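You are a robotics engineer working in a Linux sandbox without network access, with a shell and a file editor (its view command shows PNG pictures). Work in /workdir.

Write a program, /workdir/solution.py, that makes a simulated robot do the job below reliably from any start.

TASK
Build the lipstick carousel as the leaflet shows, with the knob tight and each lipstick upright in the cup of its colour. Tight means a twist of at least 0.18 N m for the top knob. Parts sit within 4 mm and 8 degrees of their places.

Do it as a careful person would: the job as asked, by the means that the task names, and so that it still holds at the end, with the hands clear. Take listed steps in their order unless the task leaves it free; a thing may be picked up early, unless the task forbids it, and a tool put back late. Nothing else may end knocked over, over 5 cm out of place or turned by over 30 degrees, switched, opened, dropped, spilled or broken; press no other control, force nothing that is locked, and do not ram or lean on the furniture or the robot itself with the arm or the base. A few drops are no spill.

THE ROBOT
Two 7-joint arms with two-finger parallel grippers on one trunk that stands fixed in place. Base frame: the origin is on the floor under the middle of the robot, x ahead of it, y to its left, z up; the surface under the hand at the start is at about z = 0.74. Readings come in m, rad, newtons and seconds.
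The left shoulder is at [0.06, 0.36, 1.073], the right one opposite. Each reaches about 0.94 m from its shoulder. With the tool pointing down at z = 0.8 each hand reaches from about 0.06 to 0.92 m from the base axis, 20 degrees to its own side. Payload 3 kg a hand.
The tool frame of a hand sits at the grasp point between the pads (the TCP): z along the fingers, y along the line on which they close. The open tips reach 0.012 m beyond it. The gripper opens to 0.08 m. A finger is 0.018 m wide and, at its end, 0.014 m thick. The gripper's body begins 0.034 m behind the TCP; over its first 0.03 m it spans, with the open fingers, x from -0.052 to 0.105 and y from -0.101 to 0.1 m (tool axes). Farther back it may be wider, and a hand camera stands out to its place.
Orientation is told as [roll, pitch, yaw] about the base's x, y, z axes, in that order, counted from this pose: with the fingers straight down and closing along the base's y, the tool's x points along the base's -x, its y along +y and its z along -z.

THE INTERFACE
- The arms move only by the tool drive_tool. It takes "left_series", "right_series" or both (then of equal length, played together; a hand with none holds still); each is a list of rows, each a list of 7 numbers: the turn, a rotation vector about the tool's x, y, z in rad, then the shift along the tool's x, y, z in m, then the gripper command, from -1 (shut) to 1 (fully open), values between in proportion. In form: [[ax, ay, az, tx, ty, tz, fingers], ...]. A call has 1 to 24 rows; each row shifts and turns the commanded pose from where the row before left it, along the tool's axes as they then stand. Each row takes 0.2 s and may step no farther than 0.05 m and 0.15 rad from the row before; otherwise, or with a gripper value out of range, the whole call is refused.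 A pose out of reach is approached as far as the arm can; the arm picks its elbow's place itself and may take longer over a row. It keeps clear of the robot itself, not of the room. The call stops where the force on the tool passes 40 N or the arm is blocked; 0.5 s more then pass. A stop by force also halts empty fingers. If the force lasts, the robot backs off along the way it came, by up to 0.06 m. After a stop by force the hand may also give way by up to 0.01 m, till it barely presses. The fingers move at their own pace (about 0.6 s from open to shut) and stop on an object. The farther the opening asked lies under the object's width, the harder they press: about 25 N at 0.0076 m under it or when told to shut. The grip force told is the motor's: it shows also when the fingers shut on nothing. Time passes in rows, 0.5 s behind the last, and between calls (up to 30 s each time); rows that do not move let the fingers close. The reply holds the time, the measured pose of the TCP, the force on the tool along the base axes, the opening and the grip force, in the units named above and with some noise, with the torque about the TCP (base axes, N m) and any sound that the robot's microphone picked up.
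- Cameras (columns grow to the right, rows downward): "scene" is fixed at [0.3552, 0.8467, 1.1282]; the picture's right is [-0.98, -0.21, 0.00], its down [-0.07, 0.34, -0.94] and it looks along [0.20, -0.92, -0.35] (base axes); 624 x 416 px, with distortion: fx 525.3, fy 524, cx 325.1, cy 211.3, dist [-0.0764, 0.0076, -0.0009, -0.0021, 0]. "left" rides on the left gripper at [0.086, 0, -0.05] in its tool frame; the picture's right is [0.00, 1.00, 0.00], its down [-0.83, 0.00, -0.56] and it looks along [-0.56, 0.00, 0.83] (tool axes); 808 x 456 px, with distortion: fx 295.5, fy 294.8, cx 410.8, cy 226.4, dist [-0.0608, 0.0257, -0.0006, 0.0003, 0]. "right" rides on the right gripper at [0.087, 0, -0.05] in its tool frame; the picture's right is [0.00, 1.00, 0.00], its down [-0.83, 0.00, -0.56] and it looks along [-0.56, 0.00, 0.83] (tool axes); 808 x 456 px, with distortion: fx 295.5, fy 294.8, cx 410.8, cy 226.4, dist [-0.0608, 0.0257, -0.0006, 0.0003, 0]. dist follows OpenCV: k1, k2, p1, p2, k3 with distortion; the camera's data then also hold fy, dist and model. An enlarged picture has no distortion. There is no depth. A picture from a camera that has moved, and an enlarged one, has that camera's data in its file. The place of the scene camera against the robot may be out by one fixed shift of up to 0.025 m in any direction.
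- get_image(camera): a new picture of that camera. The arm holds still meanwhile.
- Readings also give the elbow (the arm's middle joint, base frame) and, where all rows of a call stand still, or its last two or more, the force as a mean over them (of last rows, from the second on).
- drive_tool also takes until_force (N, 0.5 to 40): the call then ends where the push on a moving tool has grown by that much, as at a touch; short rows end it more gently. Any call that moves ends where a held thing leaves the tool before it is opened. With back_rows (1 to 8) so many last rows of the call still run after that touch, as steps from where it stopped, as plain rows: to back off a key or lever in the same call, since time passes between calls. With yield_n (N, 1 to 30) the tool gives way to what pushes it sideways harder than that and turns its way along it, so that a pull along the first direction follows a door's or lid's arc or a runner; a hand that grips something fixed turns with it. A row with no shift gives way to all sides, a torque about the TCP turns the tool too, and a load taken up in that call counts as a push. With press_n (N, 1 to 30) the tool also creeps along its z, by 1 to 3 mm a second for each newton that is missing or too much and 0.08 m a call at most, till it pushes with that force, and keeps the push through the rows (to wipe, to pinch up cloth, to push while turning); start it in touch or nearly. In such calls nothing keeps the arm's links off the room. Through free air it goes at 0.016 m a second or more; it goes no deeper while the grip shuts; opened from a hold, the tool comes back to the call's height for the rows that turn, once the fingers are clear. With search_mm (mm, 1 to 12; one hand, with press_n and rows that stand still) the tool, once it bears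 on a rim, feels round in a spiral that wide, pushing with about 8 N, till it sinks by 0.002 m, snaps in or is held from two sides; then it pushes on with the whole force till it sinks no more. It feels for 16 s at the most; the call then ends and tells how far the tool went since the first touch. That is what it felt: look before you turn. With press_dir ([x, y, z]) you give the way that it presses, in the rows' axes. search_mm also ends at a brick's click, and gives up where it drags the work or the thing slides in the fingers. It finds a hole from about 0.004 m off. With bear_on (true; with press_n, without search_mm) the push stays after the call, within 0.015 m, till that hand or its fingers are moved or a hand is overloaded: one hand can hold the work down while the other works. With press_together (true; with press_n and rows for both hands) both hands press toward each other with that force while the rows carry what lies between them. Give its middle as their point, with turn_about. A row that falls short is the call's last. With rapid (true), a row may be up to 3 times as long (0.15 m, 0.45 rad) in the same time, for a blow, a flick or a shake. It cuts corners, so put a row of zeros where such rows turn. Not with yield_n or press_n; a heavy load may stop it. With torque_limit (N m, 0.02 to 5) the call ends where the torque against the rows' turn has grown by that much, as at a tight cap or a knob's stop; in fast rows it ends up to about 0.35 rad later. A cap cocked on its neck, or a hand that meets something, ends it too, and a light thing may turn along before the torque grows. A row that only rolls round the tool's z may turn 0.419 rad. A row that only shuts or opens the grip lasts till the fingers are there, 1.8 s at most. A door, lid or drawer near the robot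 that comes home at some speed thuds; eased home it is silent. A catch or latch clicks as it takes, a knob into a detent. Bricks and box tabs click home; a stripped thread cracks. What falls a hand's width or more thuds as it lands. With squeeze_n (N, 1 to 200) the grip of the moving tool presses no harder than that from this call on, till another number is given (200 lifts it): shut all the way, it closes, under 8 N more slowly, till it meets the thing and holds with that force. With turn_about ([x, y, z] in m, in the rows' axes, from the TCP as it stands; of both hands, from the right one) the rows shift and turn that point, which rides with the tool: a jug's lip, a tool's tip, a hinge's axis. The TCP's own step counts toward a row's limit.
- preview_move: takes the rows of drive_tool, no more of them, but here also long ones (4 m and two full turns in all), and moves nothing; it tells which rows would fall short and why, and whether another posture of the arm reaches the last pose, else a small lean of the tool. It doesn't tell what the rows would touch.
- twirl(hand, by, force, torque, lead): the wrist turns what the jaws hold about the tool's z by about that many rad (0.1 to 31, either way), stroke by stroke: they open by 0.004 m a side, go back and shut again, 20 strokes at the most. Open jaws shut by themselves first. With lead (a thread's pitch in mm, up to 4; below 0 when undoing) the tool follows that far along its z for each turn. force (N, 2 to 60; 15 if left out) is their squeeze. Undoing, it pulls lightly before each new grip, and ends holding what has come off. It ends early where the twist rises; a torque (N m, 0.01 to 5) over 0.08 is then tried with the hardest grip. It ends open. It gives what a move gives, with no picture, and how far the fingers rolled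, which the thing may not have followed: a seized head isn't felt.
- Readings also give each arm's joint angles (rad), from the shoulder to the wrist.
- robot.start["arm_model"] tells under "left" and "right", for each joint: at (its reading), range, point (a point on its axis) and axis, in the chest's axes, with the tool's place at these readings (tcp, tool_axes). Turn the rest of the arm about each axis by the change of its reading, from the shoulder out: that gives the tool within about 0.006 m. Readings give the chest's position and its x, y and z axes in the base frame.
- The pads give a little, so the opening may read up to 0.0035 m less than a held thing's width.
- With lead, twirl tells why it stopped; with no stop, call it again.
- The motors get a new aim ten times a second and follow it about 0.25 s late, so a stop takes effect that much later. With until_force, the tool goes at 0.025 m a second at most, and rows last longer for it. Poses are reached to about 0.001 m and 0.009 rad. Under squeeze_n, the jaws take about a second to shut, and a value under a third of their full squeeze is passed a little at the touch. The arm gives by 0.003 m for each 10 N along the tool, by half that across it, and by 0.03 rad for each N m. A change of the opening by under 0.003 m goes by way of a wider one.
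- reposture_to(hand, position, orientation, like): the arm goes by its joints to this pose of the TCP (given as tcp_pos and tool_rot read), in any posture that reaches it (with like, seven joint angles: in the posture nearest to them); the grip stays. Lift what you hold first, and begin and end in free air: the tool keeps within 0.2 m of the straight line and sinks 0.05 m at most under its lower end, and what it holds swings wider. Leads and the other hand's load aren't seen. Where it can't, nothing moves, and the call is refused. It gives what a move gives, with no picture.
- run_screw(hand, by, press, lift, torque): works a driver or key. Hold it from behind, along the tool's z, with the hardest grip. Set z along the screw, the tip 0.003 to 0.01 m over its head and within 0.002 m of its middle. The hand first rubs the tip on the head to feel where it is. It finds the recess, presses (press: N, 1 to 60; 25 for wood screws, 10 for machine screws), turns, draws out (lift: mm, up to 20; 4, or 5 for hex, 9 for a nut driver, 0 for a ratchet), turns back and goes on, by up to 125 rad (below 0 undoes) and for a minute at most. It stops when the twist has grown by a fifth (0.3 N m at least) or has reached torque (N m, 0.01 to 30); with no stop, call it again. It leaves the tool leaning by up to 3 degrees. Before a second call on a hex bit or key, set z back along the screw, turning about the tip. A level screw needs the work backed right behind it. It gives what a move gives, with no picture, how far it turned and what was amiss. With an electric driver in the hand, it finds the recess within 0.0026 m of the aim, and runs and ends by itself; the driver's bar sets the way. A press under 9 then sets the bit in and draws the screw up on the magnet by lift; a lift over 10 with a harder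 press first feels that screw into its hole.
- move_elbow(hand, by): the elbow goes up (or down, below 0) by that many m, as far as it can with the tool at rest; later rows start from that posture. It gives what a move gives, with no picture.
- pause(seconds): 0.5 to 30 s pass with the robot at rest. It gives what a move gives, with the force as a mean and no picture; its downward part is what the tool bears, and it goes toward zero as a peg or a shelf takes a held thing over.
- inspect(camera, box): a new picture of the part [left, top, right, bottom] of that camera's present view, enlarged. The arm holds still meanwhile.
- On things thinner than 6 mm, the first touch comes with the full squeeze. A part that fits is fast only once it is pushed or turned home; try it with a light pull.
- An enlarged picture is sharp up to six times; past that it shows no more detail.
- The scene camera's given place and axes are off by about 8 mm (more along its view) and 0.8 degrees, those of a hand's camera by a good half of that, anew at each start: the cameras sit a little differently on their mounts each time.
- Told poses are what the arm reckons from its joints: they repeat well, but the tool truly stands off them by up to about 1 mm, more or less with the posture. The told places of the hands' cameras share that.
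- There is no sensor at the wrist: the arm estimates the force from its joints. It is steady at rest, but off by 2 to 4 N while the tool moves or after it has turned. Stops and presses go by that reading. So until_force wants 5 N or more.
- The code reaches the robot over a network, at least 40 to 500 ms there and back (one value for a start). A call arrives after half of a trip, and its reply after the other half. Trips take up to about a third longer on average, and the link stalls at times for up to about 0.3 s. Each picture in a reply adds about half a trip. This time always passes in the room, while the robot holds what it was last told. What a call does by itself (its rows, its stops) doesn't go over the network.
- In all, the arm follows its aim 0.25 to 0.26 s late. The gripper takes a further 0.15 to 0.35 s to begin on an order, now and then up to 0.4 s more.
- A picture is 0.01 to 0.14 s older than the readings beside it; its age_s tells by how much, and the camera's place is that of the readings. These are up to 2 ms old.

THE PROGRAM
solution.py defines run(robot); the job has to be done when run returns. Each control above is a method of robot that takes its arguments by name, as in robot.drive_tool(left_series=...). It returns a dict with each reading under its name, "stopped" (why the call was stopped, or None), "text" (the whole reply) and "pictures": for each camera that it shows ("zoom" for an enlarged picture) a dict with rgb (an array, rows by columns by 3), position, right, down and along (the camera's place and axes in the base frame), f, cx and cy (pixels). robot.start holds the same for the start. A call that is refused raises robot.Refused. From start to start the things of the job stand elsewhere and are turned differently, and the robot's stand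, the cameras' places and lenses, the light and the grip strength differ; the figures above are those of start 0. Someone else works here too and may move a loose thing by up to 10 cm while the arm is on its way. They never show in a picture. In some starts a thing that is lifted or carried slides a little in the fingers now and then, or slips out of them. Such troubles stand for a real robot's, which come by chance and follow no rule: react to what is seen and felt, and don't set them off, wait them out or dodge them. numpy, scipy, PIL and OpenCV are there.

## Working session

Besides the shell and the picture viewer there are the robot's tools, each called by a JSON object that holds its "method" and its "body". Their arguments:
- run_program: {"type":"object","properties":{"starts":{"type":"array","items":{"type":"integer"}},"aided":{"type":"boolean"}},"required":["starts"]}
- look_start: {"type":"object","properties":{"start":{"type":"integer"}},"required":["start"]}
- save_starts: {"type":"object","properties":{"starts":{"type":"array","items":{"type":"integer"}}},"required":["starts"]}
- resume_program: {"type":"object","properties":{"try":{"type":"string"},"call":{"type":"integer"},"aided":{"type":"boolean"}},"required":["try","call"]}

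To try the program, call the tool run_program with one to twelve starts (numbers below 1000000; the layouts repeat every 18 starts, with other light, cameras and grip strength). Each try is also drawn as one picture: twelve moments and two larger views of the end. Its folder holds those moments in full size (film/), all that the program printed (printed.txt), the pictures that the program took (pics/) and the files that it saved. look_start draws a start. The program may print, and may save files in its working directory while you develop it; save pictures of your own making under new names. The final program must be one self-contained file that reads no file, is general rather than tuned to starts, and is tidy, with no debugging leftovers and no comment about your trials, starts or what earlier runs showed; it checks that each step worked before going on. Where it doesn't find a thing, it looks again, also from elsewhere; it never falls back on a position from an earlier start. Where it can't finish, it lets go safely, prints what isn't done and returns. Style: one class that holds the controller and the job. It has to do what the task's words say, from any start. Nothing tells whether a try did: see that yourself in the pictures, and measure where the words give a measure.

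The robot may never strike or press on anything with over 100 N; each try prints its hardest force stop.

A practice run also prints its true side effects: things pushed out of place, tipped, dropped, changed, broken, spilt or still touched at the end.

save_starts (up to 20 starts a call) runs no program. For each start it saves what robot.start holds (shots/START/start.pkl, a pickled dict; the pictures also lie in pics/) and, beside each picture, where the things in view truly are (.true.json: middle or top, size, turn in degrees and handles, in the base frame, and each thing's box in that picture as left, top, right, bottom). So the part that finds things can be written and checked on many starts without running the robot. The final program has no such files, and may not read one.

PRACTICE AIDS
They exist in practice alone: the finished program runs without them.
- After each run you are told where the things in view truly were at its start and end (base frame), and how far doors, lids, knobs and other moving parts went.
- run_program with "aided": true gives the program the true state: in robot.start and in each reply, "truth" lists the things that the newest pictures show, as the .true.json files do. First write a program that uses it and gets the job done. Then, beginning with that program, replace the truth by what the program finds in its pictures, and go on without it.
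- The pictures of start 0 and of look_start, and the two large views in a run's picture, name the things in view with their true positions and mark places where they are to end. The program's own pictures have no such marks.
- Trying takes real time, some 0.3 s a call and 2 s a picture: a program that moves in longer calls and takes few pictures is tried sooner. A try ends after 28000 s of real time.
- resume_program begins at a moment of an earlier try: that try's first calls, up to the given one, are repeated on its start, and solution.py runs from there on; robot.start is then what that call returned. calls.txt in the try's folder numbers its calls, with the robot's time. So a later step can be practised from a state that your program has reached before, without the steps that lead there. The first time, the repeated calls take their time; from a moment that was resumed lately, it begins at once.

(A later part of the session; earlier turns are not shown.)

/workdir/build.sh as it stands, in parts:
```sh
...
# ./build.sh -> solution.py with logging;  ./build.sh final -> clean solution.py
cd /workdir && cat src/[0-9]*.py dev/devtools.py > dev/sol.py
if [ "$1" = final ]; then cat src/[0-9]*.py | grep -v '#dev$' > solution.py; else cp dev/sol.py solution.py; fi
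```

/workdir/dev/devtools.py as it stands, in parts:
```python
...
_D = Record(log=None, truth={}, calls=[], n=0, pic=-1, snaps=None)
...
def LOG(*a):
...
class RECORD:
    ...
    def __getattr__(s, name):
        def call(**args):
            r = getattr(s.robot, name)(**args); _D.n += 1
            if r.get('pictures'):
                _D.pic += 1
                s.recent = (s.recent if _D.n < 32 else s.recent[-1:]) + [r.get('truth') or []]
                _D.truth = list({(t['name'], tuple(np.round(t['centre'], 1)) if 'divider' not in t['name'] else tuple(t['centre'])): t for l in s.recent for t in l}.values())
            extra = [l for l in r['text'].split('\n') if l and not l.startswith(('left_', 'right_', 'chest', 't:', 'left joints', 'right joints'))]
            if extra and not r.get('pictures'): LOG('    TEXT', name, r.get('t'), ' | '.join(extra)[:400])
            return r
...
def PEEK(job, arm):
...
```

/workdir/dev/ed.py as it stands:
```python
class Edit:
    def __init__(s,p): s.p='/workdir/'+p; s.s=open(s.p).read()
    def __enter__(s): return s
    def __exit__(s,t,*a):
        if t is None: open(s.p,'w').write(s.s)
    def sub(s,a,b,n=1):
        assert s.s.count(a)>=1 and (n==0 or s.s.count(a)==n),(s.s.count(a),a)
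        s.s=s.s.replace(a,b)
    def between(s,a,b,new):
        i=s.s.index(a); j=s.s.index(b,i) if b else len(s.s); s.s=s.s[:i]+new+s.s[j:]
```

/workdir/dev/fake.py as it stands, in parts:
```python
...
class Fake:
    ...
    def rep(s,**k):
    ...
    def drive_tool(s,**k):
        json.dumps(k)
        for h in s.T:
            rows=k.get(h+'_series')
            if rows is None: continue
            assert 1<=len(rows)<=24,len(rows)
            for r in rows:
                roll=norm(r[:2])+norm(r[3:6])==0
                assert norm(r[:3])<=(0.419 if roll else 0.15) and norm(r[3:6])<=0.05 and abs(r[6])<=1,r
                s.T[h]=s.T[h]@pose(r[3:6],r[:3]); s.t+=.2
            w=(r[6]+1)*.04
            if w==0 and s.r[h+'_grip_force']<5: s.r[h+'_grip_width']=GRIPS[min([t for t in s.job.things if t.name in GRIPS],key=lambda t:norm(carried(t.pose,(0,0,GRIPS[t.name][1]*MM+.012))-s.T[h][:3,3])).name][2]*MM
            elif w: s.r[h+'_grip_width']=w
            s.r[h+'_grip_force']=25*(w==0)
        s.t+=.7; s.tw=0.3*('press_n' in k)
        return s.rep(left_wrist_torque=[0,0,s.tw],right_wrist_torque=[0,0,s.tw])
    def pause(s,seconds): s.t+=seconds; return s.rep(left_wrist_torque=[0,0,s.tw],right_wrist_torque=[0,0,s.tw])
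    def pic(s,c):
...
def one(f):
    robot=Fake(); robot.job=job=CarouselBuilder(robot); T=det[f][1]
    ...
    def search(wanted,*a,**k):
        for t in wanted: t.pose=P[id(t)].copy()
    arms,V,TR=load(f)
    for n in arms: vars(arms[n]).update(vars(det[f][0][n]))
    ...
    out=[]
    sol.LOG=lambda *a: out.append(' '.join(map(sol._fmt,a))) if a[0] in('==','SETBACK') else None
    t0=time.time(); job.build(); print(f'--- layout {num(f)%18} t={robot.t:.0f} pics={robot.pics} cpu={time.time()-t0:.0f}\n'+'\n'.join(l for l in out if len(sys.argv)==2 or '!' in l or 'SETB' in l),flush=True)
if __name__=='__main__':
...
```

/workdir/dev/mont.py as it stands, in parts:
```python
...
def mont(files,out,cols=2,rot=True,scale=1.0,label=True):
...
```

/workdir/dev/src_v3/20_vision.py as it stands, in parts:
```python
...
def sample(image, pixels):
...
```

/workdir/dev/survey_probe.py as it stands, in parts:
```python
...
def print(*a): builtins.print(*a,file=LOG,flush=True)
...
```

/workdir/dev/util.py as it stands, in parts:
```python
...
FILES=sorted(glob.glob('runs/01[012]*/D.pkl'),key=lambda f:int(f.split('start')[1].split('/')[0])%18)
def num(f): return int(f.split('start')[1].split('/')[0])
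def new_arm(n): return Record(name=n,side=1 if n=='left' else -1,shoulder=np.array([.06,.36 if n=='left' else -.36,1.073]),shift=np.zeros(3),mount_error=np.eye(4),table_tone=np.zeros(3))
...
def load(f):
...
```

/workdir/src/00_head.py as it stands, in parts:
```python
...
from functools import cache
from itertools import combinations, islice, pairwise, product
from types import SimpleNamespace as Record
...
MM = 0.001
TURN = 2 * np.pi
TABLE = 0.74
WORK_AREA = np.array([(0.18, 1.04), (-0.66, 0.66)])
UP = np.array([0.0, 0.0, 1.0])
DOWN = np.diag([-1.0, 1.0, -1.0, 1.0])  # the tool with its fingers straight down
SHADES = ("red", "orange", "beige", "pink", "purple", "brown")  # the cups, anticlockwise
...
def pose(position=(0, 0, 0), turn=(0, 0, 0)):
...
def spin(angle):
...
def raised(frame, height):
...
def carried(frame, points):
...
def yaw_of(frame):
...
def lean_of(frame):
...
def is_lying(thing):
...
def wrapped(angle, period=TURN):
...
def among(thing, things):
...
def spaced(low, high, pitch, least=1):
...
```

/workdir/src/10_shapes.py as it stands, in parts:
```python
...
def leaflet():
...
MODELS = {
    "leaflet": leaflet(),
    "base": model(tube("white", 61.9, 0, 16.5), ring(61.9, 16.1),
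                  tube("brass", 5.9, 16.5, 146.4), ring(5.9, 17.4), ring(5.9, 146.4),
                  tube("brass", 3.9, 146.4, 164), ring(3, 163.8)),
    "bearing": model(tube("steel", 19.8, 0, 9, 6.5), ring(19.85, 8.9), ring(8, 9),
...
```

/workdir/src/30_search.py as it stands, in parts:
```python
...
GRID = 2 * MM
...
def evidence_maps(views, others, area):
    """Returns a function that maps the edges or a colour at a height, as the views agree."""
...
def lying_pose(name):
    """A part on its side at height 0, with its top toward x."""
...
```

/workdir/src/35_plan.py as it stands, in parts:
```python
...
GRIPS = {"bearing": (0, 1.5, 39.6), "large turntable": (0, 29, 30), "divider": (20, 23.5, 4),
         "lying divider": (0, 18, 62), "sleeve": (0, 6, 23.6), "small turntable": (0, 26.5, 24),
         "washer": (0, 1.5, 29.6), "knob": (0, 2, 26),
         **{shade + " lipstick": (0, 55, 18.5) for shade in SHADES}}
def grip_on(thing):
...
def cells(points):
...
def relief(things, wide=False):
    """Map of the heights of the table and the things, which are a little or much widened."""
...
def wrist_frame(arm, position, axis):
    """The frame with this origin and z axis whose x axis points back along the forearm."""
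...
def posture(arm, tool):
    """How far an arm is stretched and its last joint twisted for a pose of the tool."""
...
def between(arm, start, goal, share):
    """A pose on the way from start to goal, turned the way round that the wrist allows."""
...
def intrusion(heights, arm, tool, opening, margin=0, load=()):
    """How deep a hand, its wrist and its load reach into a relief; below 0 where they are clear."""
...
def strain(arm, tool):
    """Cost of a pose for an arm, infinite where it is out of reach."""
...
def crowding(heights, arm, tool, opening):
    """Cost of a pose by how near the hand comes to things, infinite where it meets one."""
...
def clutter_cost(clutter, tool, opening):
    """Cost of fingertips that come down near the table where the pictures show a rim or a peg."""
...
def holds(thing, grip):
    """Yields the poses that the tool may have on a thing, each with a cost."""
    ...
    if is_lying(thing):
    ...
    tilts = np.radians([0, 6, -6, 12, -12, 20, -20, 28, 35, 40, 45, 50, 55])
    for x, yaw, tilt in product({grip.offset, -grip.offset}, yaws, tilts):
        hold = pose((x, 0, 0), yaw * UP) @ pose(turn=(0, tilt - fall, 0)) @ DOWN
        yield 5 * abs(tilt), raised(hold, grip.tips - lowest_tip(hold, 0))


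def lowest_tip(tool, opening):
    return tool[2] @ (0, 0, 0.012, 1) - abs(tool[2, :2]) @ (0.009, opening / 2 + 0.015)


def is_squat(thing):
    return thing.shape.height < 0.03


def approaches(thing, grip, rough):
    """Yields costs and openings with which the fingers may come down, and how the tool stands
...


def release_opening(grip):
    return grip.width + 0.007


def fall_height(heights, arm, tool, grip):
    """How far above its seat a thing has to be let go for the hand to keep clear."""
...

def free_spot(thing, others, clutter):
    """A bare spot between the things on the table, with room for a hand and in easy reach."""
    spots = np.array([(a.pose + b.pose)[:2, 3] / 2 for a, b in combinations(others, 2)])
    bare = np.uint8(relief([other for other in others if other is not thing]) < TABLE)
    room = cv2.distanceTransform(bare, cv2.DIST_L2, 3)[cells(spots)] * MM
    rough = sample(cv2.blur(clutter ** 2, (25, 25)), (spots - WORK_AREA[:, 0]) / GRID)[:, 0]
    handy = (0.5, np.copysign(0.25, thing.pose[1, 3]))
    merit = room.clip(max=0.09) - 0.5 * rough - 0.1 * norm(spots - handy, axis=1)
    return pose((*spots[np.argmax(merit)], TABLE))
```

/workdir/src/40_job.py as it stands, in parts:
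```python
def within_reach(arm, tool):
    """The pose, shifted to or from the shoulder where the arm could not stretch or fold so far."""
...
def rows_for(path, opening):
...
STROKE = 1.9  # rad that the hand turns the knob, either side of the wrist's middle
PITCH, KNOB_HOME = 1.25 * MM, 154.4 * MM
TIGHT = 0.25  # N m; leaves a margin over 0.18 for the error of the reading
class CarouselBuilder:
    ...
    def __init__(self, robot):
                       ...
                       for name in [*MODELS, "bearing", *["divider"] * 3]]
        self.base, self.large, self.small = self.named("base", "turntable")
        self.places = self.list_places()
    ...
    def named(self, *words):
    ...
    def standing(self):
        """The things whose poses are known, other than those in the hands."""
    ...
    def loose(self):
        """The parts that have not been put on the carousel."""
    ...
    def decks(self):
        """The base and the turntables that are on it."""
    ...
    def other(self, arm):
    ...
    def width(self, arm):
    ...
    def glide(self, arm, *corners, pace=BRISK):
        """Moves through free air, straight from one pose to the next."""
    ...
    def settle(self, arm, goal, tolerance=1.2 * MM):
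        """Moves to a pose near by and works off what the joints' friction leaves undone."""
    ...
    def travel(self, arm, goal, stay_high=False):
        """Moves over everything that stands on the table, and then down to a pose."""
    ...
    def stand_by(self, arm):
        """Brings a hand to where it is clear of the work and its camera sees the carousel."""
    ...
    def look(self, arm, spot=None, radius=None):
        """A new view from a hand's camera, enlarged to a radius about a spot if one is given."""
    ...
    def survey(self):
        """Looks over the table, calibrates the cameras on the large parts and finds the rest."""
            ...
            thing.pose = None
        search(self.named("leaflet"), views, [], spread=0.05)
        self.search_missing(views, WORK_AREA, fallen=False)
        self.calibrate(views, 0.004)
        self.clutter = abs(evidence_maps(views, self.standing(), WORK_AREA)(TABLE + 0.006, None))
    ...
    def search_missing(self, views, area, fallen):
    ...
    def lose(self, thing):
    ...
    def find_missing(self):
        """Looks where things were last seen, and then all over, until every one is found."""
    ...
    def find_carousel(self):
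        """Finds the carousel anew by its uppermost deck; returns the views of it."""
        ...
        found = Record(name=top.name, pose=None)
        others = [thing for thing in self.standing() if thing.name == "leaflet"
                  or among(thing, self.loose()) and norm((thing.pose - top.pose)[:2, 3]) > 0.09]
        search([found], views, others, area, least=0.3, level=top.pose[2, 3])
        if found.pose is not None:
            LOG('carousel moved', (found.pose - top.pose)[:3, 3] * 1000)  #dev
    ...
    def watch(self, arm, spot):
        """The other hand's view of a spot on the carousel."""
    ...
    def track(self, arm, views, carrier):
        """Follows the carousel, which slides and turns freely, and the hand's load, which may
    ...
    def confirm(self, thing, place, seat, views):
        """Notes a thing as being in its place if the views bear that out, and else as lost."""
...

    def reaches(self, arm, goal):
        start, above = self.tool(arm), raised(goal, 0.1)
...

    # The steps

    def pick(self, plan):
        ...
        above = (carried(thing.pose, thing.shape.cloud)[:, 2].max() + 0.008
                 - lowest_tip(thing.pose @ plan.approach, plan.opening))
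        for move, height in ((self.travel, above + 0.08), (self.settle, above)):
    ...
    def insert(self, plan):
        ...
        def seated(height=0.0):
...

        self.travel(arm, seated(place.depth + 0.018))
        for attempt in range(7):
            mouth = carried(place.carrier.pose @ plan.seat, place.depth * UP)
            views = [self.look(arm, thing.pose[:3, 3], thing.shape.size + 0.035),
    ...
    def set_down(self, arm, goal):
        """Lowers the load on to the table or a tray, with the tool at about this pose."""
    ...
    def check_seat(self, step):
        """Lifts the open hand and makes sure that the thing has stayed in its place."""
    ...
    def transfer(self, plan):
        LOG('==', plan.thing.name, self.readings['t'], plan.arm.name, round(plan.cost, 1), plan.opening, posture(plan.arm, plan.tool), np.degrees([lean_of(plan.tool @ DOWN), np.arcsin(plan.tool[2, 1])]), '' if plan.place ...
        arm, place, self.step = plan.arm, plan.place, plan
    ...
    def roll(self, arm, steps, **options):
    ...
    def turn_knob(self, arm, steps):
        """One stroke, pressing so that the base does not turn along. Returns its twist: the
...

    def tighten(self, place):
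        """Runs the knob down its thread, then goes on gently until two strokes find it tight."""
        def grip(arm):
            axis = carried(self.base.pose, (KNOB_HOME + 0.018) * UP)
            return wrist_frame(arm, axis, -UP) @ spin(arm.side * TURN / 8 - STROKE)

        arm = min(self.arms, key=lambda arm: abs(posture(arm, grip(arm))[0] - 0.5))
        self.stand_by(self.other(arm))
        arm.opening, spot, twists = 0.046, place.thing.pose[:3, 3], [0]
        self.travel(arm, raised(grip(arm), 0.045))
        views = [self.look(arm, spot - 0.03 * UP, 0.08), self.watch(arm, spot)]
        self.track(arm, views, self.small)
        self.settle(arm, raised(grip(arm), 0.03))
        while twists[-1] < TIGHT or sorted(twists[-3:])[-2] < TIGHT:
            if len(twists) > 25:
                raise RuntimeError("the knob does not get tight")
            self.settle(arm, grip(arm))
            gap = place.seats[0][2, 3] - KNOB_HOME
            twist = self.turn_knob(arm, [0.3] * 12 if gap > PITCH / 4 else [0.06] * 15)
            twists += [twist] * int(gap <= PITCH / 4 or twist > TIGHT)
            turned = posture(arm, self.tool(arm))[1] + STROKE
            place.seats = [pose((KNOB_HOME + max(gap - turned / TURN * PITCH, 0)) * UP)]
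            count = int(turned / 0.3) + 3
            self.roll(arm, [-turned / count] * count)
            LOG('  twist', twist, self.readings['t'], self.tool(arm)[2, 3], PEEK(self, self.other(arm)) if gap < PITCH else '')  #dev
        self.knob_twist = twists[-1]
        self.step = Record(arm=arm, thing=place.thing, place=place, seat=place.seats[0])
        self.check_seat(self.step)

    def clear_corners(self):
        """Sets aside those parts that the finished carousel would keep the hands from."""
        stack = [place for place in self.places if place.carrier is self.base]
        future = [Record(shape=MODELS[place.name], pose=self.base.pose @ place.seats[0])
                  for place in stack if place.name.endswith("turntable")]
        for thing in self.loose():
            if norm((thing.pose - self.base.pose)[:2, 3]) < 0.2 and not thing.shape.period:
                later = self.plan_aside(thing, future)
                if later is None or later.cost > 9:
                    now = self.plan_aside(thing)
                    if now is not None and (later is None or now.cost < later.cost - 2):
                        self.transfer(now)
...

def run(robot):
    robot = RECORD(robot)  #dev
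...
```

```bash
cd /workdir/dev && python - <<'E'
from ed import Edit
with Edit('src/00_head.py') as e:
    e.sub("from itertools import","from heapq import heappop, heappush\nfrom itertools import")
with Edit('src/35_plan.py') as e:
    e.sub("def free_spot(",'''def cheapest(options):
    """Each option yields its costs one by one and returns a plan; only the leading one is
    worked on. The result's cost is infinite where no option is possible.
    """
    queue = [(0, number, option) for number, option in enumerate(options)]
    while queue[0][0] < np.inf:
        cost, number, option = heappop(queue)
        try:
            heappush(queue, (cost + next(option), number, option))
        except StopIteration as end:
            return Record(cost=cost, **end.value)
    return Record(cost=np.inf)


def free_spot(''')
with Edit('src/40_job.py') as e:
    e.between("    def reaches(","    # The steps",'''    def reach_cost(self, arm, goal):
        """Infinite where the robot says that the arm cannot come down to a pose, else 0."""
        start, above = self.tool(arm), raised(goal, 0.1)
        path = [within_reach(arm, between(arm, start, above, share)) for share in spaced(0, 1, 0.1)]
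        rows = rows_for([start, *path, goal], arm.opening)
        preview = self.robot.preview_move(**{arm.name + "_series": rows})
        return np.inf if "short" in preview["text"] else 0

    def plan_transfer(self, thing, places, others):
        """Chooses the arm, the grip, the place and the pose in it for a thing."""
        heights, grip = relief([other for other in others if other is not thing]), grip_on(thing)
        floor = carried(thing.pose, thing.shape.cloud)[:, 2].min() + 1.5 * MM
        setting_costs = {}

        def setting(arm, hold, place, seat, previewed):
            tool = place.carrier.pose @ seat @ hold
            # With its camera on its own side, a hand leaves the other hand a second view.
            yield 0.4 * abs(wrapped(yaw_of(tool) - 2.2 * arm.side))
            yield strain(arm, tool)
            fall = fall_height(heights, arm, tool, grip)
            yield (np.inf if fall > place.slide else 3 + 5 * fall if fall
                   else crowding(heights, arm, tool, release_opening(grip)))
            yield previewed and self.reach_cost(arm, raised(tool, fall))
            return dict(place=place, seat=seat)

        def best_setting(arm, hold, previewed):
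            return cheapest(setting(arm, hold, place, seat, previewed)
                            for place in places for seat in place.seats)

        def option(arm, hold, opening, off, cost):
            yield cost
            tool = thing.pose @ hold @ off
            tool = raised(tool, max(floor - lowest_tip(tool, opening), 0))
            yield 6 * max(arm.side * (places[0].carrier.pose - tool)[1, 3], 0) + strain(arm, tool)
            for cosines in ((tool * failed).sum(0) for failed in thing.failed_grips):
                yield max(cosines[0], 0) ** 8 + 3 * cosines[1] ** 8
            kind = arm.name, *np.round(hold if thing.shape.period else hold[2], 3).flat
            if kind not in setting_costs:
                setting_costs[kind] = best_setting(arm, hold, False).cost
            yield setting_costs[kind]
            yield clutter_cost(self.clutter, tool, opening)
            yield crowding(heights, arm, tool, opening)
            yield self.reach_cost(arm, tool)
            best = best_setting(arm, hold, True)
            yield best.cost - setting_costs[kind]
            return dict(thing=thing, grip=grip, arm=arm, hold=hold, opening=opening,
                        approach=inv(thing.pose) @ tool, place=best.place, seat=best.seat)

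        ways = approaches(thing, grip, rough=not among(places[0], self.places))
        return cheapest(option(arm, hold, opening, off, cost + extra)
                        for arm, (cost, hold), (extra, opening, off)
                        in product(self.arms, holds(thing, grip), ways))

    def plan_aside(self, thing, obstacles=()):
        """A plan that stands a thing on a free spot. A squat one rights itself from a lean; one
        that cannot be stood up as it lies is first laid down another way round.
        """
        others = [*self.standing(), *obstacles]
        place = Record(carrier=Record(pose=free_spot(thing, others, self.clutter)), slide=0)
        lean = 0.4 * (is_lying(thing) and is_squat(thing))
        rest = pose(thing.shape.radius * np.sin(lean) * UP, lean * np.cross(thing.pose[2, :3], UP))
        place.seats = [spin(angle) @ rest for angle in spaced(0, TURN, TURN / 72)]
        plan = self.plan_transfer(thing, [place], others)
        if plan.cost == np.inf and is_lying(thing):
            outward = np.copysign(TURN / 4, place.carrier.pose[1, 3])
            place.seats = [spin(outward + angle) @ lying_pose(thing.name) for angle in (-0.4, 0, 0.4)]
            plan = self.plan_transfer(thing, [place], others)
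        return plan

    def plan_step(self, name):
        """A plan that puts a part of this name in its place, or else clears the way for that."""
        places = [place for place in self.places if place.name == name and place.thing is None]
        parts = [thing for thing in self.loose() if thing.name == name]
        nearest = sorted(self.loose(), key=lambda other: norm((other.pose - parts[0].pose)[:2, 3]))
        direct = (self.plan_transfer(part, places if name == "divider" else places[:1], self.standing())
                  for part in parts if not is_lying(part))
        for plan in chain(direct, map(self.plan_aside, nearest[:4])):
            if plan.cost < np.inf:
                return plan
        raise RuntimeError(f"there is no way to grip the {name}")

''')
    e.sub("posture(plan.arm, plan.tool), np.degrees([lean_of(plan.tool @ DOWN), np.arcsin(plan.tool[2, 1])]), '' if plan.place.depth","posture(plan.arm, T := plan.thing.pose @ plan.approach), np.degrees([lean_of(T @ DOWN), np.arcsin(T[2, 1]), yaw_of(T @ DOWN)]), '' if among(plan.place, self.places)")
    e.sub('''        self.travel(arm, seated(place.depth + 0.018))
''','''        self.travel(arm, seated(place.depth + 0.018))
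        self.stand_by(self.other(arm))
''')
    e.sub('''        search(self.named("leaflet"), views, [], spread=0.05)
        self.search_missing(views, WORK_AREA, fallen=False)
''','''        search([self.leaflet], views, [], spread=0.05, least=0.3)
        self.search_missing(views, WORK_AREA, fallen=False)
        if self.leaflet.pose is None or self.base.pose is None:
            raise RuntimeError("the leaflet or the base is not to be seen")
''')
    e.sub('self.base, self.large, self.small = self.named("base", "turntable")','self.leaflet, self.base, self.large, self.small = self.named("leaflet", "base", "turntable")')
    e.between('''        others = [thing for thing in self.standing() if thing.name == "leaflet"''','''        if found.pose is not None:''','''        search([found], views, [self.leaflet], area, least=0.3, level=top.pose[2, 3])
''')
    e.between("    def tighten(","def run(robot)",'''    def tighten(self, place):
        """Runs the knob down its thread, then goes on gently until two strokes find it tight."""
        def grip(arm):
            axis = carried(self.base.pose, (KNOB_HOME + 0.018) * UP)
            return wrist_frame(arm, axis, -UP) @ spin(arm.side * TURN / 8 - STROKE)

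        arm = min(self.arms, key=lambda arm: abs(posture(arm, grip(arm))[0] - 0.5))
        spot, twists = place.thing.pose[:3, 3], [0, 0]
        self.step = step = Record(arm=arm, thing=place.thing, place=place,
                                  seat=pose((spot - self.base.pose[:3, 3]) * UP))
        self.stand_by(self.other(arm))
        arm.opening = 0.046
        self.travel(arm, raised(grip(arm), 0.045))
        self.track(arm, [self.look(arm, spot - 0.03 * UP, 0.08), self.watch(arm, spot)], self.small)
        self.settle(arm, raised(grip(arm), 0.03))
        while twists[-1] < TIGHT or max(twists[:-1]) < TIGHT:
            if len(twists) > 35:
                raise RuntimeError("the knob does not get tight")
            self.settle(arm, grip(arm))
            gap = step.seat[2, 3] - KNOB_HOME
            twists.append(self.turn_knob(arm, [0.3] * 12 if gap > 0.6 * PITCH else [0.06] * 15))
            turned = posture(arm, self.tool(arm))[1] + STROKE
            step.seat = raised(step.seat, -min(turned / TURN * PITCH, gap))
            count = int(turned / 0.3) + 3
            self.roll(arm, [-turned / count] * count)
            LOG('  twist', twists[-1], self.readings['t'], self.tool(arm)[2, 3], PEEK(self, self.other(arm)) if twists[-1] > 0.15 else '')  #dev
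        self.check_seat(step)
        self.knob_twist, self.step, place.seats = twists[-1], None, [step.seat]

    def clear_corners(self):
        """Sets aside those parts that the turntables would keep the hands from later on."""
        turntables = [Record(shape=MODELS[place.name], pose=self.base.pose @ raised(seat, 0.022))
                      for place in self.places if place.name.endswith("turntable")
                      for seat in place.seats]
        for thing in self.loose():
            if norm((thing.pose - self.base.pose)[:2, 3]) < 0.2 and not thing.shape.period:
                later = self.plan_aside(thing, turntables).cost
                LOG('corner', thing.name, later)  #dev
                if later > 9 and (plan := self.plan_aside(thing)).cost < later - 2:
                    self.transfer(plan)

    def follow_leaflet(self):
        if len(self.decks()) == 1:
            self.clear_corners()
        for place in self.places:
            for _ in range(8):
                if place.thing is None:
                    self.transfer(self.plan_step(place.name))
            if place.thing is None:
                raise RuntimeError(f"there is no way to put the {place.name} in its place")
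            if place.name == "knob" and self.knob_twist < TIGHT:
                self.tighten(place)

    def check_work(self):
        views = self.find_carousel()
        for place in self.places[-len(SHADES):]:
            self.confirm(place.thing, place, place.seats[0], views)
        if self.loose():
            raise RuntimeError(f"the {self.loose()[0].name} is no longer seen in its cup")

    def free_hands(self):
        for arm in self.arms:
            if arm.load is not None:
                self.set_down(arm, self.step.origin @ arm.hold)
            elif self.tool(arm)[2, 3] < TABLE + 0.2:
                self.glide(arm, raised(self.tool(arm), 0.08), pace=0.025)

    def take_stock(self):
        """After a setback, finds out what has become of the carousel and of the last part."""
        self.free_hands()
        views, step = self.find_carousel(), self.step
        if step is not None and among(step.place, self.places):
            self.confirm(step.thing, step.place, step.seat, views)
        elif step is not None:
            self.lose(step.thing)

    def build(self):
        setbacks = []
        while len(setbacks) < 16 and all(setbacks.count(setback) < 4 for setback in setbacks):
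            try:
                if self.clutter is None:
                    self.survey()
                else:
                    self.take_stock()
                self.find_missing()
                self.follow_leaflet()
                self.check_work()
                break
            except (RuntimeError, self.robot.Refused) as setback:
                print("Setback:", setback)
                LOG('SETBACK', setback, [(self.width(a), self.tool(a)[:3, 3]) for a in self.arms], self.readings['t'])  #dev
                setbacks.append(str(setback))
        with suppress(RuntimeError, self.robot.Refused):
            self.free_hands()
            for arm in self.arms:
                self.travel(arm, arm.rest)
        undone = [place.name for place in self.places if place.thing is None]
        undone += ["tightening the knob"] * int(self.knob_twist < TIGHT)
        print("Not done: " + ", ".join(undone) if undone else
              f"The carousel is built; the knob took a twist of {self.knob_twist:.2f} N m.")


''')
with Edit('src/00_head.py') as e:
    e.sub("import combinations,","import chain, combinations,")
with Edit('dev/devtools.py') as e:
    e.sub("if l and not l.startswith(('left_',","if l and not l.startswith(('every row', 'stops so far', 'left_',")
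    e.sub("r = getattr(s.robot, name)(**args); _D.n += 1","r = getattr(s.robot, name)(**args); _D.n += 1")
with Edit('dev/fake.py') as e:
    e.sub("GRIPS[min([t for t in s.job.things if t.name in GRIPS],key=lambda t:norm(carried(t.pose,(0,0,GRIPS[t.name][1]*MM+.012))-s.T[h][:3,3])).name][2]*MM","grip_on(s.job.step.thing).width")
    e.sub("    def pause(","    def preview_move(s,**k):\n        rows=np.array(list(k.values())[0]); assert len(rows)<=24 and norm(rows[:,:3],axis=1).sum()<12 and norm(rows[:,3:6],axis=1).sum()<4; s.t+=.3; return s.rep()\n    def move_elbow(s,**k): return s.rep()\n    def pause(")
    e.sub("for t in wanted: t.pose=P[id(t)].copy()","for t in wanted:\n            if id(t) in P: t.pose=job.step.place.carrier.pose.copy() if job.step else P[id(t)].copy()")
    e.sub("a[0] in('==','SETBACK')","a[0] in('==','SETBACK','corner')")
    e.sub("or '!' in l or","or 'ASIDE' in l or l[0]=='c' and float(l.split()[-1])>6 or l[0]=='=' and float(l.split('t ')[-1].split()[0])>6 or")
E
cd .. && ./build.sh && time python dev/fake.py 2>&1 | cut -c1-200
```

```text
< truncated: earlier output is in /tmp/bash_jobs.1000/d448c1d4306f/stdout >
e carousel is built; the knob took a twist of 0.30 N m.
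--- layout 0 t=624 pics=126 cpu=64
corner washer inf
== washer 40 left 3.6 0.0436 (0.6641 -0.8066) [ 12.   0. -25.] (ASIDE [0.5985 0.0676 0.7400] 0)
The carousel is built; the knob took a twist of 0.30 N m.
--- layout 2 t=725 pics=136 cpu=52
corner bearing inf
== bearing 40 left 1.9 0.0536 (0.3295 0.8659) [   0.    0. -135.] (ASIDE [0.5425 0.0048 0.7400] 2.107e-08)
corner washer inf
== washer 85.1 left 1.1 0.0436 (0.2972 0.01301) [  6.   0. -80.] (ASIDE [0.5425 0.0048 0.7400] 0)
corner knob inf
== knob 131.6 left 1.7 0.04 (0.5004 -1.738) [ 6.  0. 35.] (ASIDE [0.5425 0.0048 0.7400] 0)
The carousel is built; the knob took a twist of 0.30 N m.
--- layout 3 t=565 pics=121 cpu=24

The carousel is built; the knob took a twist of 0.30 N m.
--- layout 4 t=588 pics=121 cpu=25

The carousel is built; the knob took a twist of 0.30 N m.
--- layout 6 t=579 pics=121 cpu=33

The carousel is built; the knob took a twist of 0.30 N m.
--- layout 7 t=598 pics=121 cpu=28

The carousel is built; the knob took a twist of 0.30 N m.
--- layout 7 t=598 pics=121 cpu=28

The carousel is built; the knob took a twist of 0.30 N m.
--- layout 8 t=595 pics=121 cpu=59

The carousel is built; the knob took a twist of 0.30 N m.
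--- layout 9 t=603 pics=121 cpu=41
== bearing 40 right 6.9 0.0536 (0.7046 -2.188) [   6.    0. -165.] 
== washer 328.8 left 10.9 0.0436 (0.7093 -2.731) [ 50.   0. 135.] 
The carousel is built; the knob took a twist of 0.30 N m.
--- layout 10 t=570 pics=121 cpu=18

Setback: there is no way to put the sleeve in its place
Setback: there is no way to put the sleeve in its place
Setback: there is no way to put the sleeve in its place
Setback: there is no way to put the sleeve in its place
Not done: sleeve, bearing, small turntable, washer, knob, red lipstick, orange lipstick, beige lipstick, pink lipstick, purple lipstick, brown lipstick, tightening the knob
--- layout 5 t=1313 pics=217 cpu=290
== knob 226.2 left 2.3 0.04 (0.634 -0.9048) [ 0.  0. -5.] (ASIDE [0.7268 0.2624 0.7400] 0)
== knob 262.7 left 2.3 0.04 (0.634 -0.9048) [ 0.  0. -5.] (ASIDE [0.7268 0.2624 0.7400] 0)
== knob 295.3 left 2.3 0.04 (0.634 -0.9048) [ 0.  0. -5.] (ASIDE [0.7268 0.2624 0.7400] 0)
== knob 327.7 left 2.3 0.04 (0.634 -0.9048) [ 0.  0. -5.] (ASIDE [0.7268 0.2624 0.7400] 0)
== knob 360.3 left 2.3 0.04 (0.634 -0.9048) [ 0.  0. -5.] (ASIDE [0.7268 0.2624 0.7400] 0)
== knob 392.9 left 2.3 0.04 (0.634 -0.9048) [ 0.  0. -5.] (ASIDE [0.7268 0.2624 0.7400] 0)
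== knob 425.5 left 2.3 0.04 (0.634 -0.9048) [ 0.  0. -5.] (ASIDE [0.7268 0.2624 0.7400] 0)
== knob 458.1 left 2.3 0.04 (0.634 -0.9048) [ 0.  0. -5.] (ASIDE [0.7268 0.2624 0.7400] 0)
SETBACK there is no way to put the sleeve in its place ((0.08 [0.6467 0.1853 0.9789]) (0.08 [0.6603 -0.3446 1.0300])) 490.7
== knob 500.4 left 2.3 0.04 (0.634 -0.9048) [ 0.  0. -5.] (ASIDE [0.7268 0.2624 0.7400] 0)
== knob 534 left 2.3 0.04 (0.634 -0.9048) [ 0.  0. -5.] (ASIDE [0.7268 0.2624 0.7400] 0)
== knob 566.6 left 2.3 0.04 (0.634 -0.9048) [ 0.  0. -5.] (ASIDE [0.7268 0.2624 0.7400] 0)
== knob 599.2 left 2.3 0.04 (0.634 -0.9048) [ 0.  0. -5.] (ASIDE [0.7268 0.2624 0.7400] 0)
== knob 631.8 left 2.3 0.04 (0.634 -0.9048) [ 0.  0. -5.] (ASIDE [0.7268 0.2624 0.7400] 0)
== knob 664.4 left 2.3 0.04 (0.634 -0.9048) [ 0.  0. -5.] (ASIDE [0.7268 0.2624 0.7400] 0)
== knob 697 left 2.3 0.04 (0.634 -0.9048) [ 0.  0. -5.] (ASIDE [0.7268 0.2624 0.7400] 0)
== knob 729.6 left 2.3 0.04 (0.634 -0.9048) [ 0.  0. -5.] (ASIDE [0.7268 0.2624 0.7400] 0)
SETBACK there is no way to put the sleeve in its place ((0.08 [0.6467 0.1853 0.9789]) (0.08 [0.6603 -0.3446 1.0300])) 762.2
== knob 771.9 left 2.3 0.04 (0.634 -0.9048) [ 0.  0. -5.] (ASIDE [0.7268 0.2624 0.7400] 0)
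== knob 805.5 left 2.3 0.04 (0.634 -0.9048) [ 0.  0. -5.] (ASIDE [0.7268 0.2624 0.7400] 0)
== knob 838.1 left 2.3 0.04 (0.634 -0.9048) [ 0.  0. -5.] (ASIDE [0.7268 0.2624 0.7400] 0)
== knob 870.7 left 2.3 0.04 (0.634 -0.9048) [ 0.  0. -5.] (
Still running in the background as job /tmp/bash_jobs.1000/d448c1d4306f (pid 1357).
```

```bash
cd /workdir && kill -- -$(cat /tmp/bash_jobs.1000/d448c1d4306f/pid); tail -n 30 /tmp/bash_jobs.1000/d448c1d4306f/stdout | grep -v "== knob" | cut -c1-150 | tail -5; cat > dev/p4.py <<'E'
from util import *
det=pickle.load(open('my/det.pkl','rb'))
f=[f for f in FILES if num(f)==113][0]; A,T=det[f]; arm=new_arm('left')
T=[Record(name=n,shape=MODELS[n],pose=p) for n,p in T]
t=[t for t in T if t.name=='sleeve'][0]; t.pose=pose((0.925,0.333,0.74))
print('leaflet',T[0].pose[:3,3],np.degrees(yaw_of(T[0].pose)), 'sleeve in leaflet frame',carried(inv(T[0].pose),t.pose[:3,3]))
H=relief([o for o in T if o is not t and 'large' not in o.name]); g=grip_on(t); res=[]
for yaw,tilt,roll in product(range(0,360,5),range(-20,60,5),range(-30,31,5)):
    hold=pose((0,0,0),np.radians(yaw)*UP)@pose(turn=(0,np.radians(tilt),0))@DOWN
    tool=t.pose@raised(hold,g.tips-lowest_tip(hold,0))@pose(0.008*UP,(np.radians(roll),0,0))@pose(-0.008*UP); op=g.width+0.012
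    tool=raised(tool,max(0.7415-lowest_tip(tool,op),0))
    s,tw=posture(arm,tool)
    if s>0.7185 or abs(tw)>2.85: continue
    m=next((m for m in (12,6,3,0) if intrusion(H,arm,tool,op,m)<=0),-1)
    if m>=0: res.append((m,yaw,tilt,roll,round(s,4),round(tw,2)))
for m in (12,6,3,0): print(m,[tuple(map(float,x)) for x in sorted([r[1:] for r in res if r[0]==m],key=lambda r:r[3])[:14]])
E
python dev/p4.py
```

```text
Setback: there is no way to put the sleeve in its place
Not done: sleeve, bearing, small turntable, washer, knob, red lipstick, orange lipstick, beige lipstick, pink lipstick, purple lipstick, brown lipstic
--- layout 5 t=1313 pics=217 cpu=290
SETBACK there is no way to put the sleeve in its place ((0.08 [0.6467 0.1853 0.9789]) (0.08 [0.6603 -0.3446 1.0300])) 490.7
SETBACK there is no way to put the sleeve in its place ((0.08 [0.6467 0.1853 0.9789]) (0.08 [0.6603 -0.3446 1.0300])) 762.2
leaflet [0.809 0.071 0.74 ] 0.020514769890164125 sleeve in leaflet frame [ 0.116  0.262 -0.   ]
12 []
6 []
3 [(265.0, -10.0, -30.0, 0.7033, 0.95), (260.0, -5.0, -30.0, 0.7039, 1.03), (260.0, -10.0, -30.0, 0.7057, 1.07), (255.0, -5.0, -30.0, 0.706, 1.15), (280.0, -20.0, -25.0, 0.7063, 0.69), (250.0, -5.0, -30.0, 0.7086, 1.27), (255.0, -10.0, -30.0, 0.7088, 1.18), (275.0, -20.0, -25.0, 0.7092, 0.8), (275.0, -15.0, -25.0, 0.7093, 0.75), (270.0, -10.0, -25.0, 0.7113, 0.83), (270.0, -15.0, -25.0, 0.7118, 0.87), (245.0, -5.0, -30.0, 0.7119, 1.37), (250.0, -10.0, -30.0, 0.7125, 1.29), (270.0, -20.0, -25.0, 0.7127, 0.9)]
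0 [(280.0, -20.0, -30.0, 0.6976, 0.67), (280.0, -15.0, -30.0, 0.6984, 0.62), (275.0, -20.0, -30.0, 0.6998, 0.8), (275.0, -15.0, -30.0, 0.6999, 0.75), (275.0, -10.0, -30.0, 0.7003, 0.7), (270.0, -10.0, -30.0, 0.7015, 0.83), (270.0, -5.0, -30.0, 0.7015, 0.78), (270.0, -15.0, -30.0, 0.7019, 0.87), (265.0, -5.0, -30.0, 0.7024, 0.91), (260.0, 0.0, -30.0, 0.7025, 0.99), (270.0, -20.0, -30.0, 0.7026, 0.91), (105.0, 50.0, 25.0, 0.703, -2.23), (255.0, 0.0, -30.0, 0.7036, 1.12), (105.0, 55.0, 25.0, 0.7045, -2.17)]
```

```bash
cd /workdir && cat > dev/p4.py <<'E'
from util import *
det=pickle.load(open('my/det.pkl','rb'))
f=[f for f in FILES if num(f)==113][0]; A,T=det[f]; arm=new_arm('left')
T=[Record(name=n,shape=MODELS[n],pose=p) for n,p in T]
t=[t for t in T if t.name=='sleeve'][0]; t.pose=pose((0.925,0.333,0.74))
H=relief([o for o in T if o is not t and 'large' not in o.name]); g=grip_on(t); res=[]
H2=np.where(H<0.74,0,H); H0=relief([])
for yaw,tilt,sh,back in product(range(90,200,5),range(25,66,5),(-1,0,1),(0,0.008)):
    hold=pose((0,0,0),np.radians(yaw)*UP)@pose((back,0,0),(0,np.radians(tilt),0))@DOWN
    tool=t.pose@raised(hold,g.tips-lowest_tip(hold,0))@pose((0,sh*(0.037-g.width/2),0)); op=0.08 if sh else g.width+0.008
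    s,tw=posture(arm,tool)
    if s>0.7185 or abs(tw)>2.85: continue
    m=next((m for m in (12,6,3,0) if intrusion(H2,arm,tool,op,m)<=0),-1)
    if m>=0: res.append((m,yaw,tilt,sh,back,round(s,4),round(tw,2),round(-1000*intrusion(H0,arm,tool,op,0))))
for m in (12,6,3,0): print(m,[tuple(map(float,x)) for x in sorted([r[1:] for r in res if r[0]==m],key=lambda r:r[4])[:14]])
E
python dev/p4.py; python - <<'E'
from PIL import Image
a=Image.open('/workdir/shots/5/pics/000_scene.png').crop((70,60,330,300)).resize((780,720),Image.LANCZOS)
a.save('/workdir/my/l5b.png')
E
```

```text
12 []
6 [(130.0, 60.0, 0.0, 0.008, 0.7108, -2.38, -1.0), (130.0, 65.0, 0.0, 0.008, 0.7112, -2.29, -7.0), (130.0, 55.0, 0.0, 0.008, 0.7113, -2.46, 5.0), (140.0, 65.0, -1.0, 0.008, 0.7128, -2.36, -7.0)]
3 [(135.0, 65.0, 0.0, 0.008, 0.7029, -2.32, -7.0), (120.0, 55.0, 1.0, 0.008, 0.7084, -2.36, 5.0), (120.0, 60.0, 1.0, 0.008, 0.7089, -2.29, -1.0), (120.0, 65.0, 1.0, 0.008, 0.7103, -2.22, -7.0), (130.0, 50.0, 0.0, 0.008, 0.7127, -2.55, 7.0), (140.0, 60.0, -1.0, 0.008, 0.713, -2.47, -1.0), (140.0, 55.0, -1.0, 0.008, 0.7139, -2.58, 5.0), (130.0, 65.0, 0.0, 0.0, 0.7156, -2.29, -7.0), (140.0, 65.0, -1.0, 0.0, 0.7182, -2.36, -7.0)]
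0 [(135.0, 60.0, 0.0, 0.008, 0.7029, -2.42, -1.0), (135.0, 55.0, 0.0, 0.008, 0.7036, -2.53, 5.0), (145.0, 65.0, -1.0, 0.008, 0.7059, -2.39, -7.0), (145.0, 60.0, -1.0, 0.008, 0.7062, -2.53, -1.0), (145.0, 55.0, -1.0, 0.008, 0.7072, -2.66, 5.0), (120.0, 50.0, 1.0, 0.008, 0.7087, -2.42, 7.0), (120.0, 45.0, 1.0, 0.008, 0.7099, -2.49, 7.0), (130.0, 45.0, 0.0, 0.008, 0.715, -2.63, 7.0), (130.0, 60.0, 0.0, 0.0, 0.7152, -2.38, -1.0), (130.0, 55.0, 0.0, 0.0, 0.7158, -2.47, 5.0), (140.0, 50.0, -1.0, 0.008, 0.7158, -2.69, 7.0), (130.0, 40.0, 0.0, 0.008, 0.7182, -2.71, 7.0), (140.0, 60.0, -1.0, 0.0, 0.7184, -2.48, -1.0)]
```

```bash
cd /workdir/dev && python - <<'E'
from ed import Edit
with Edit('src/35_plan.py') as e:
    e.between("    for x, yaw, tilt in product({grip.offset","def lowest_tip(",'''    for x, yaw, tilt in product({grip.offset, -grip.offset}, yaws, tilts):
        for short in {0, 0.01 * np.sin(tilt) * (tilt - fall > 0.4 and thing.shape.height > 0.02)}:
            hold = pose((x, 0, 0), yaw * UP) @ pose((short, 0, 0), (0, tilt - fall, 0)) @ DOWN
            yield 5 * abs(tilt) + 100 * short, raised(hold, grip.tips - lowest_tip(hold))


''')
    e.between("def lowest_tip(","def is_squat(",'''def lowest_tip(tool):
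    return carried(tool, [(-0.009, 0, 0.012), (0.009, 0, 0.012)])[:, 2].min()


''')
    e.between("def approaches(","def release_opening(",'''def approaches(thing, grip):
    """Costs and openings with which the fingers may come down, and how the tool stands off:
    a squat part in a tight corner can be swept in by one finger as they shut.
    """
    sweeps = [(3 + abs(share), 0.08, pose((0, share * (0.037 - grip.width / 2), 0)))
              for share in (-1, -0.5, 0.5, 1) if is_squat(thing)]
    return [(0, grip.width + 0.014, np.eye(4)), (0.5, grip.width + 0.008, np.eye(4)), *sweeps]


''')
    e.between("def free_spot(",None,'''def free_spot(thing, others, clutter):
    """A bare spot between the things on the table, with room for a hand and in easy reach."""
    spots = np.array([(share * a.pose + (1 - share) * b.pose)[:2, 3]
                      for a, b in combinations(others, 2) for share in (0.25, 0.5, 0.75)])
    heights = relief([other for other in others if other is not thing]) - TABLE
    room = [cv2.distanceTransform(np.uint8(heights < level), cv2.DIST_L2, 3)[cells(spots)] / need
            for level, need in ((0, 70), (0.04, 130), (0.1, 220))]
    rough = sample(cv2.blur(clutter ** 2, (35, 35)), (spots - WORK_AREA[:, 0]) / GRID)[:, 0]
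    handy = (0.5, np.copysign(0.25, thing.pose[1, 3]))
    merit = np.min(room, axis=0).clip(max=1) - 5 * rough - 0.7 * norm(spots - handy, axis=1)
    return pose((*spots[np.argmax(merit)], TABLE))


''')
with Edit('src/40_job.py') as e:
    e.sub("lowest_tip(tool, opening)","lowest_tip(tool)")
    e.sub("lowest_tip(thing.pose @ plan.approach, plan.opening)","lowest_tip(thing.pose @ plan.approach)")
    e.sub("        ways = approaches(thing, grip, rough=not among(places[0], self.places))\n","")
    e.sub("holds(thing, grip), ways))","holds(thing, grip), approaches(thing, grip)))")
with Edit('dev/fake.py') as e:
    e.sub("t.pose=job.step.place.carrier.pose.copy() if job.step else P[id(t)].copy()","t.pose=P[id(t)].copy()")
    e.sub("    arms,V,TR=load(f)","    lose=job.lose\n    def lose2(t): P[id(t)]=raised(t.pose,.003); lose(t)\n    job.lose=lose2\n    arms,V,TR=load(f)")
E
cd .. && ./build.sh && cat > dev/p5.py <<'E'
from util import *
det=pickle.load(open('my/det.pkl','rb')); ims=[]
for f in FILES:
    if num(f)%18 not in (0,2,11,15,1,4): continue
    arms,V,TR=load(f); A,T=det[f]
    for n in arms: vars(arms[n]).update(vars(A[n]))
    T=[Record(name=n,shape=MODELS[n],pose=p) for n,p in T]
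    C=abs(evidence_maps(V,T,WORK_AREA)(0.746,None)); im=np.uint8(np.dstack([C.clip(0,1)]*3)*255).copy()
    px=lambda p: tuple(int(x) for x in (p[:2]-WORK_AREA[:,0])/GRID)
    for t in T[1:]: cv2.circle(im,px(t.pose[:3,3]),int(t.shape.radius/GRID),(0,255,0) if t.name!='base' else (0,128,255),1)
    for t in (T[7],T[-1]): cv2.circle(im,px(free_spot(t,T,C)[:3,3]),17,(255,0,0),3)
    ims.append(np.ascontiguousarray(im[30:-30,:330].transpose(1,0,2)))
mont(ims,'my/spots.png',3,False,0.8)
E
python dev/p5.py
```

```text
(no output)
```

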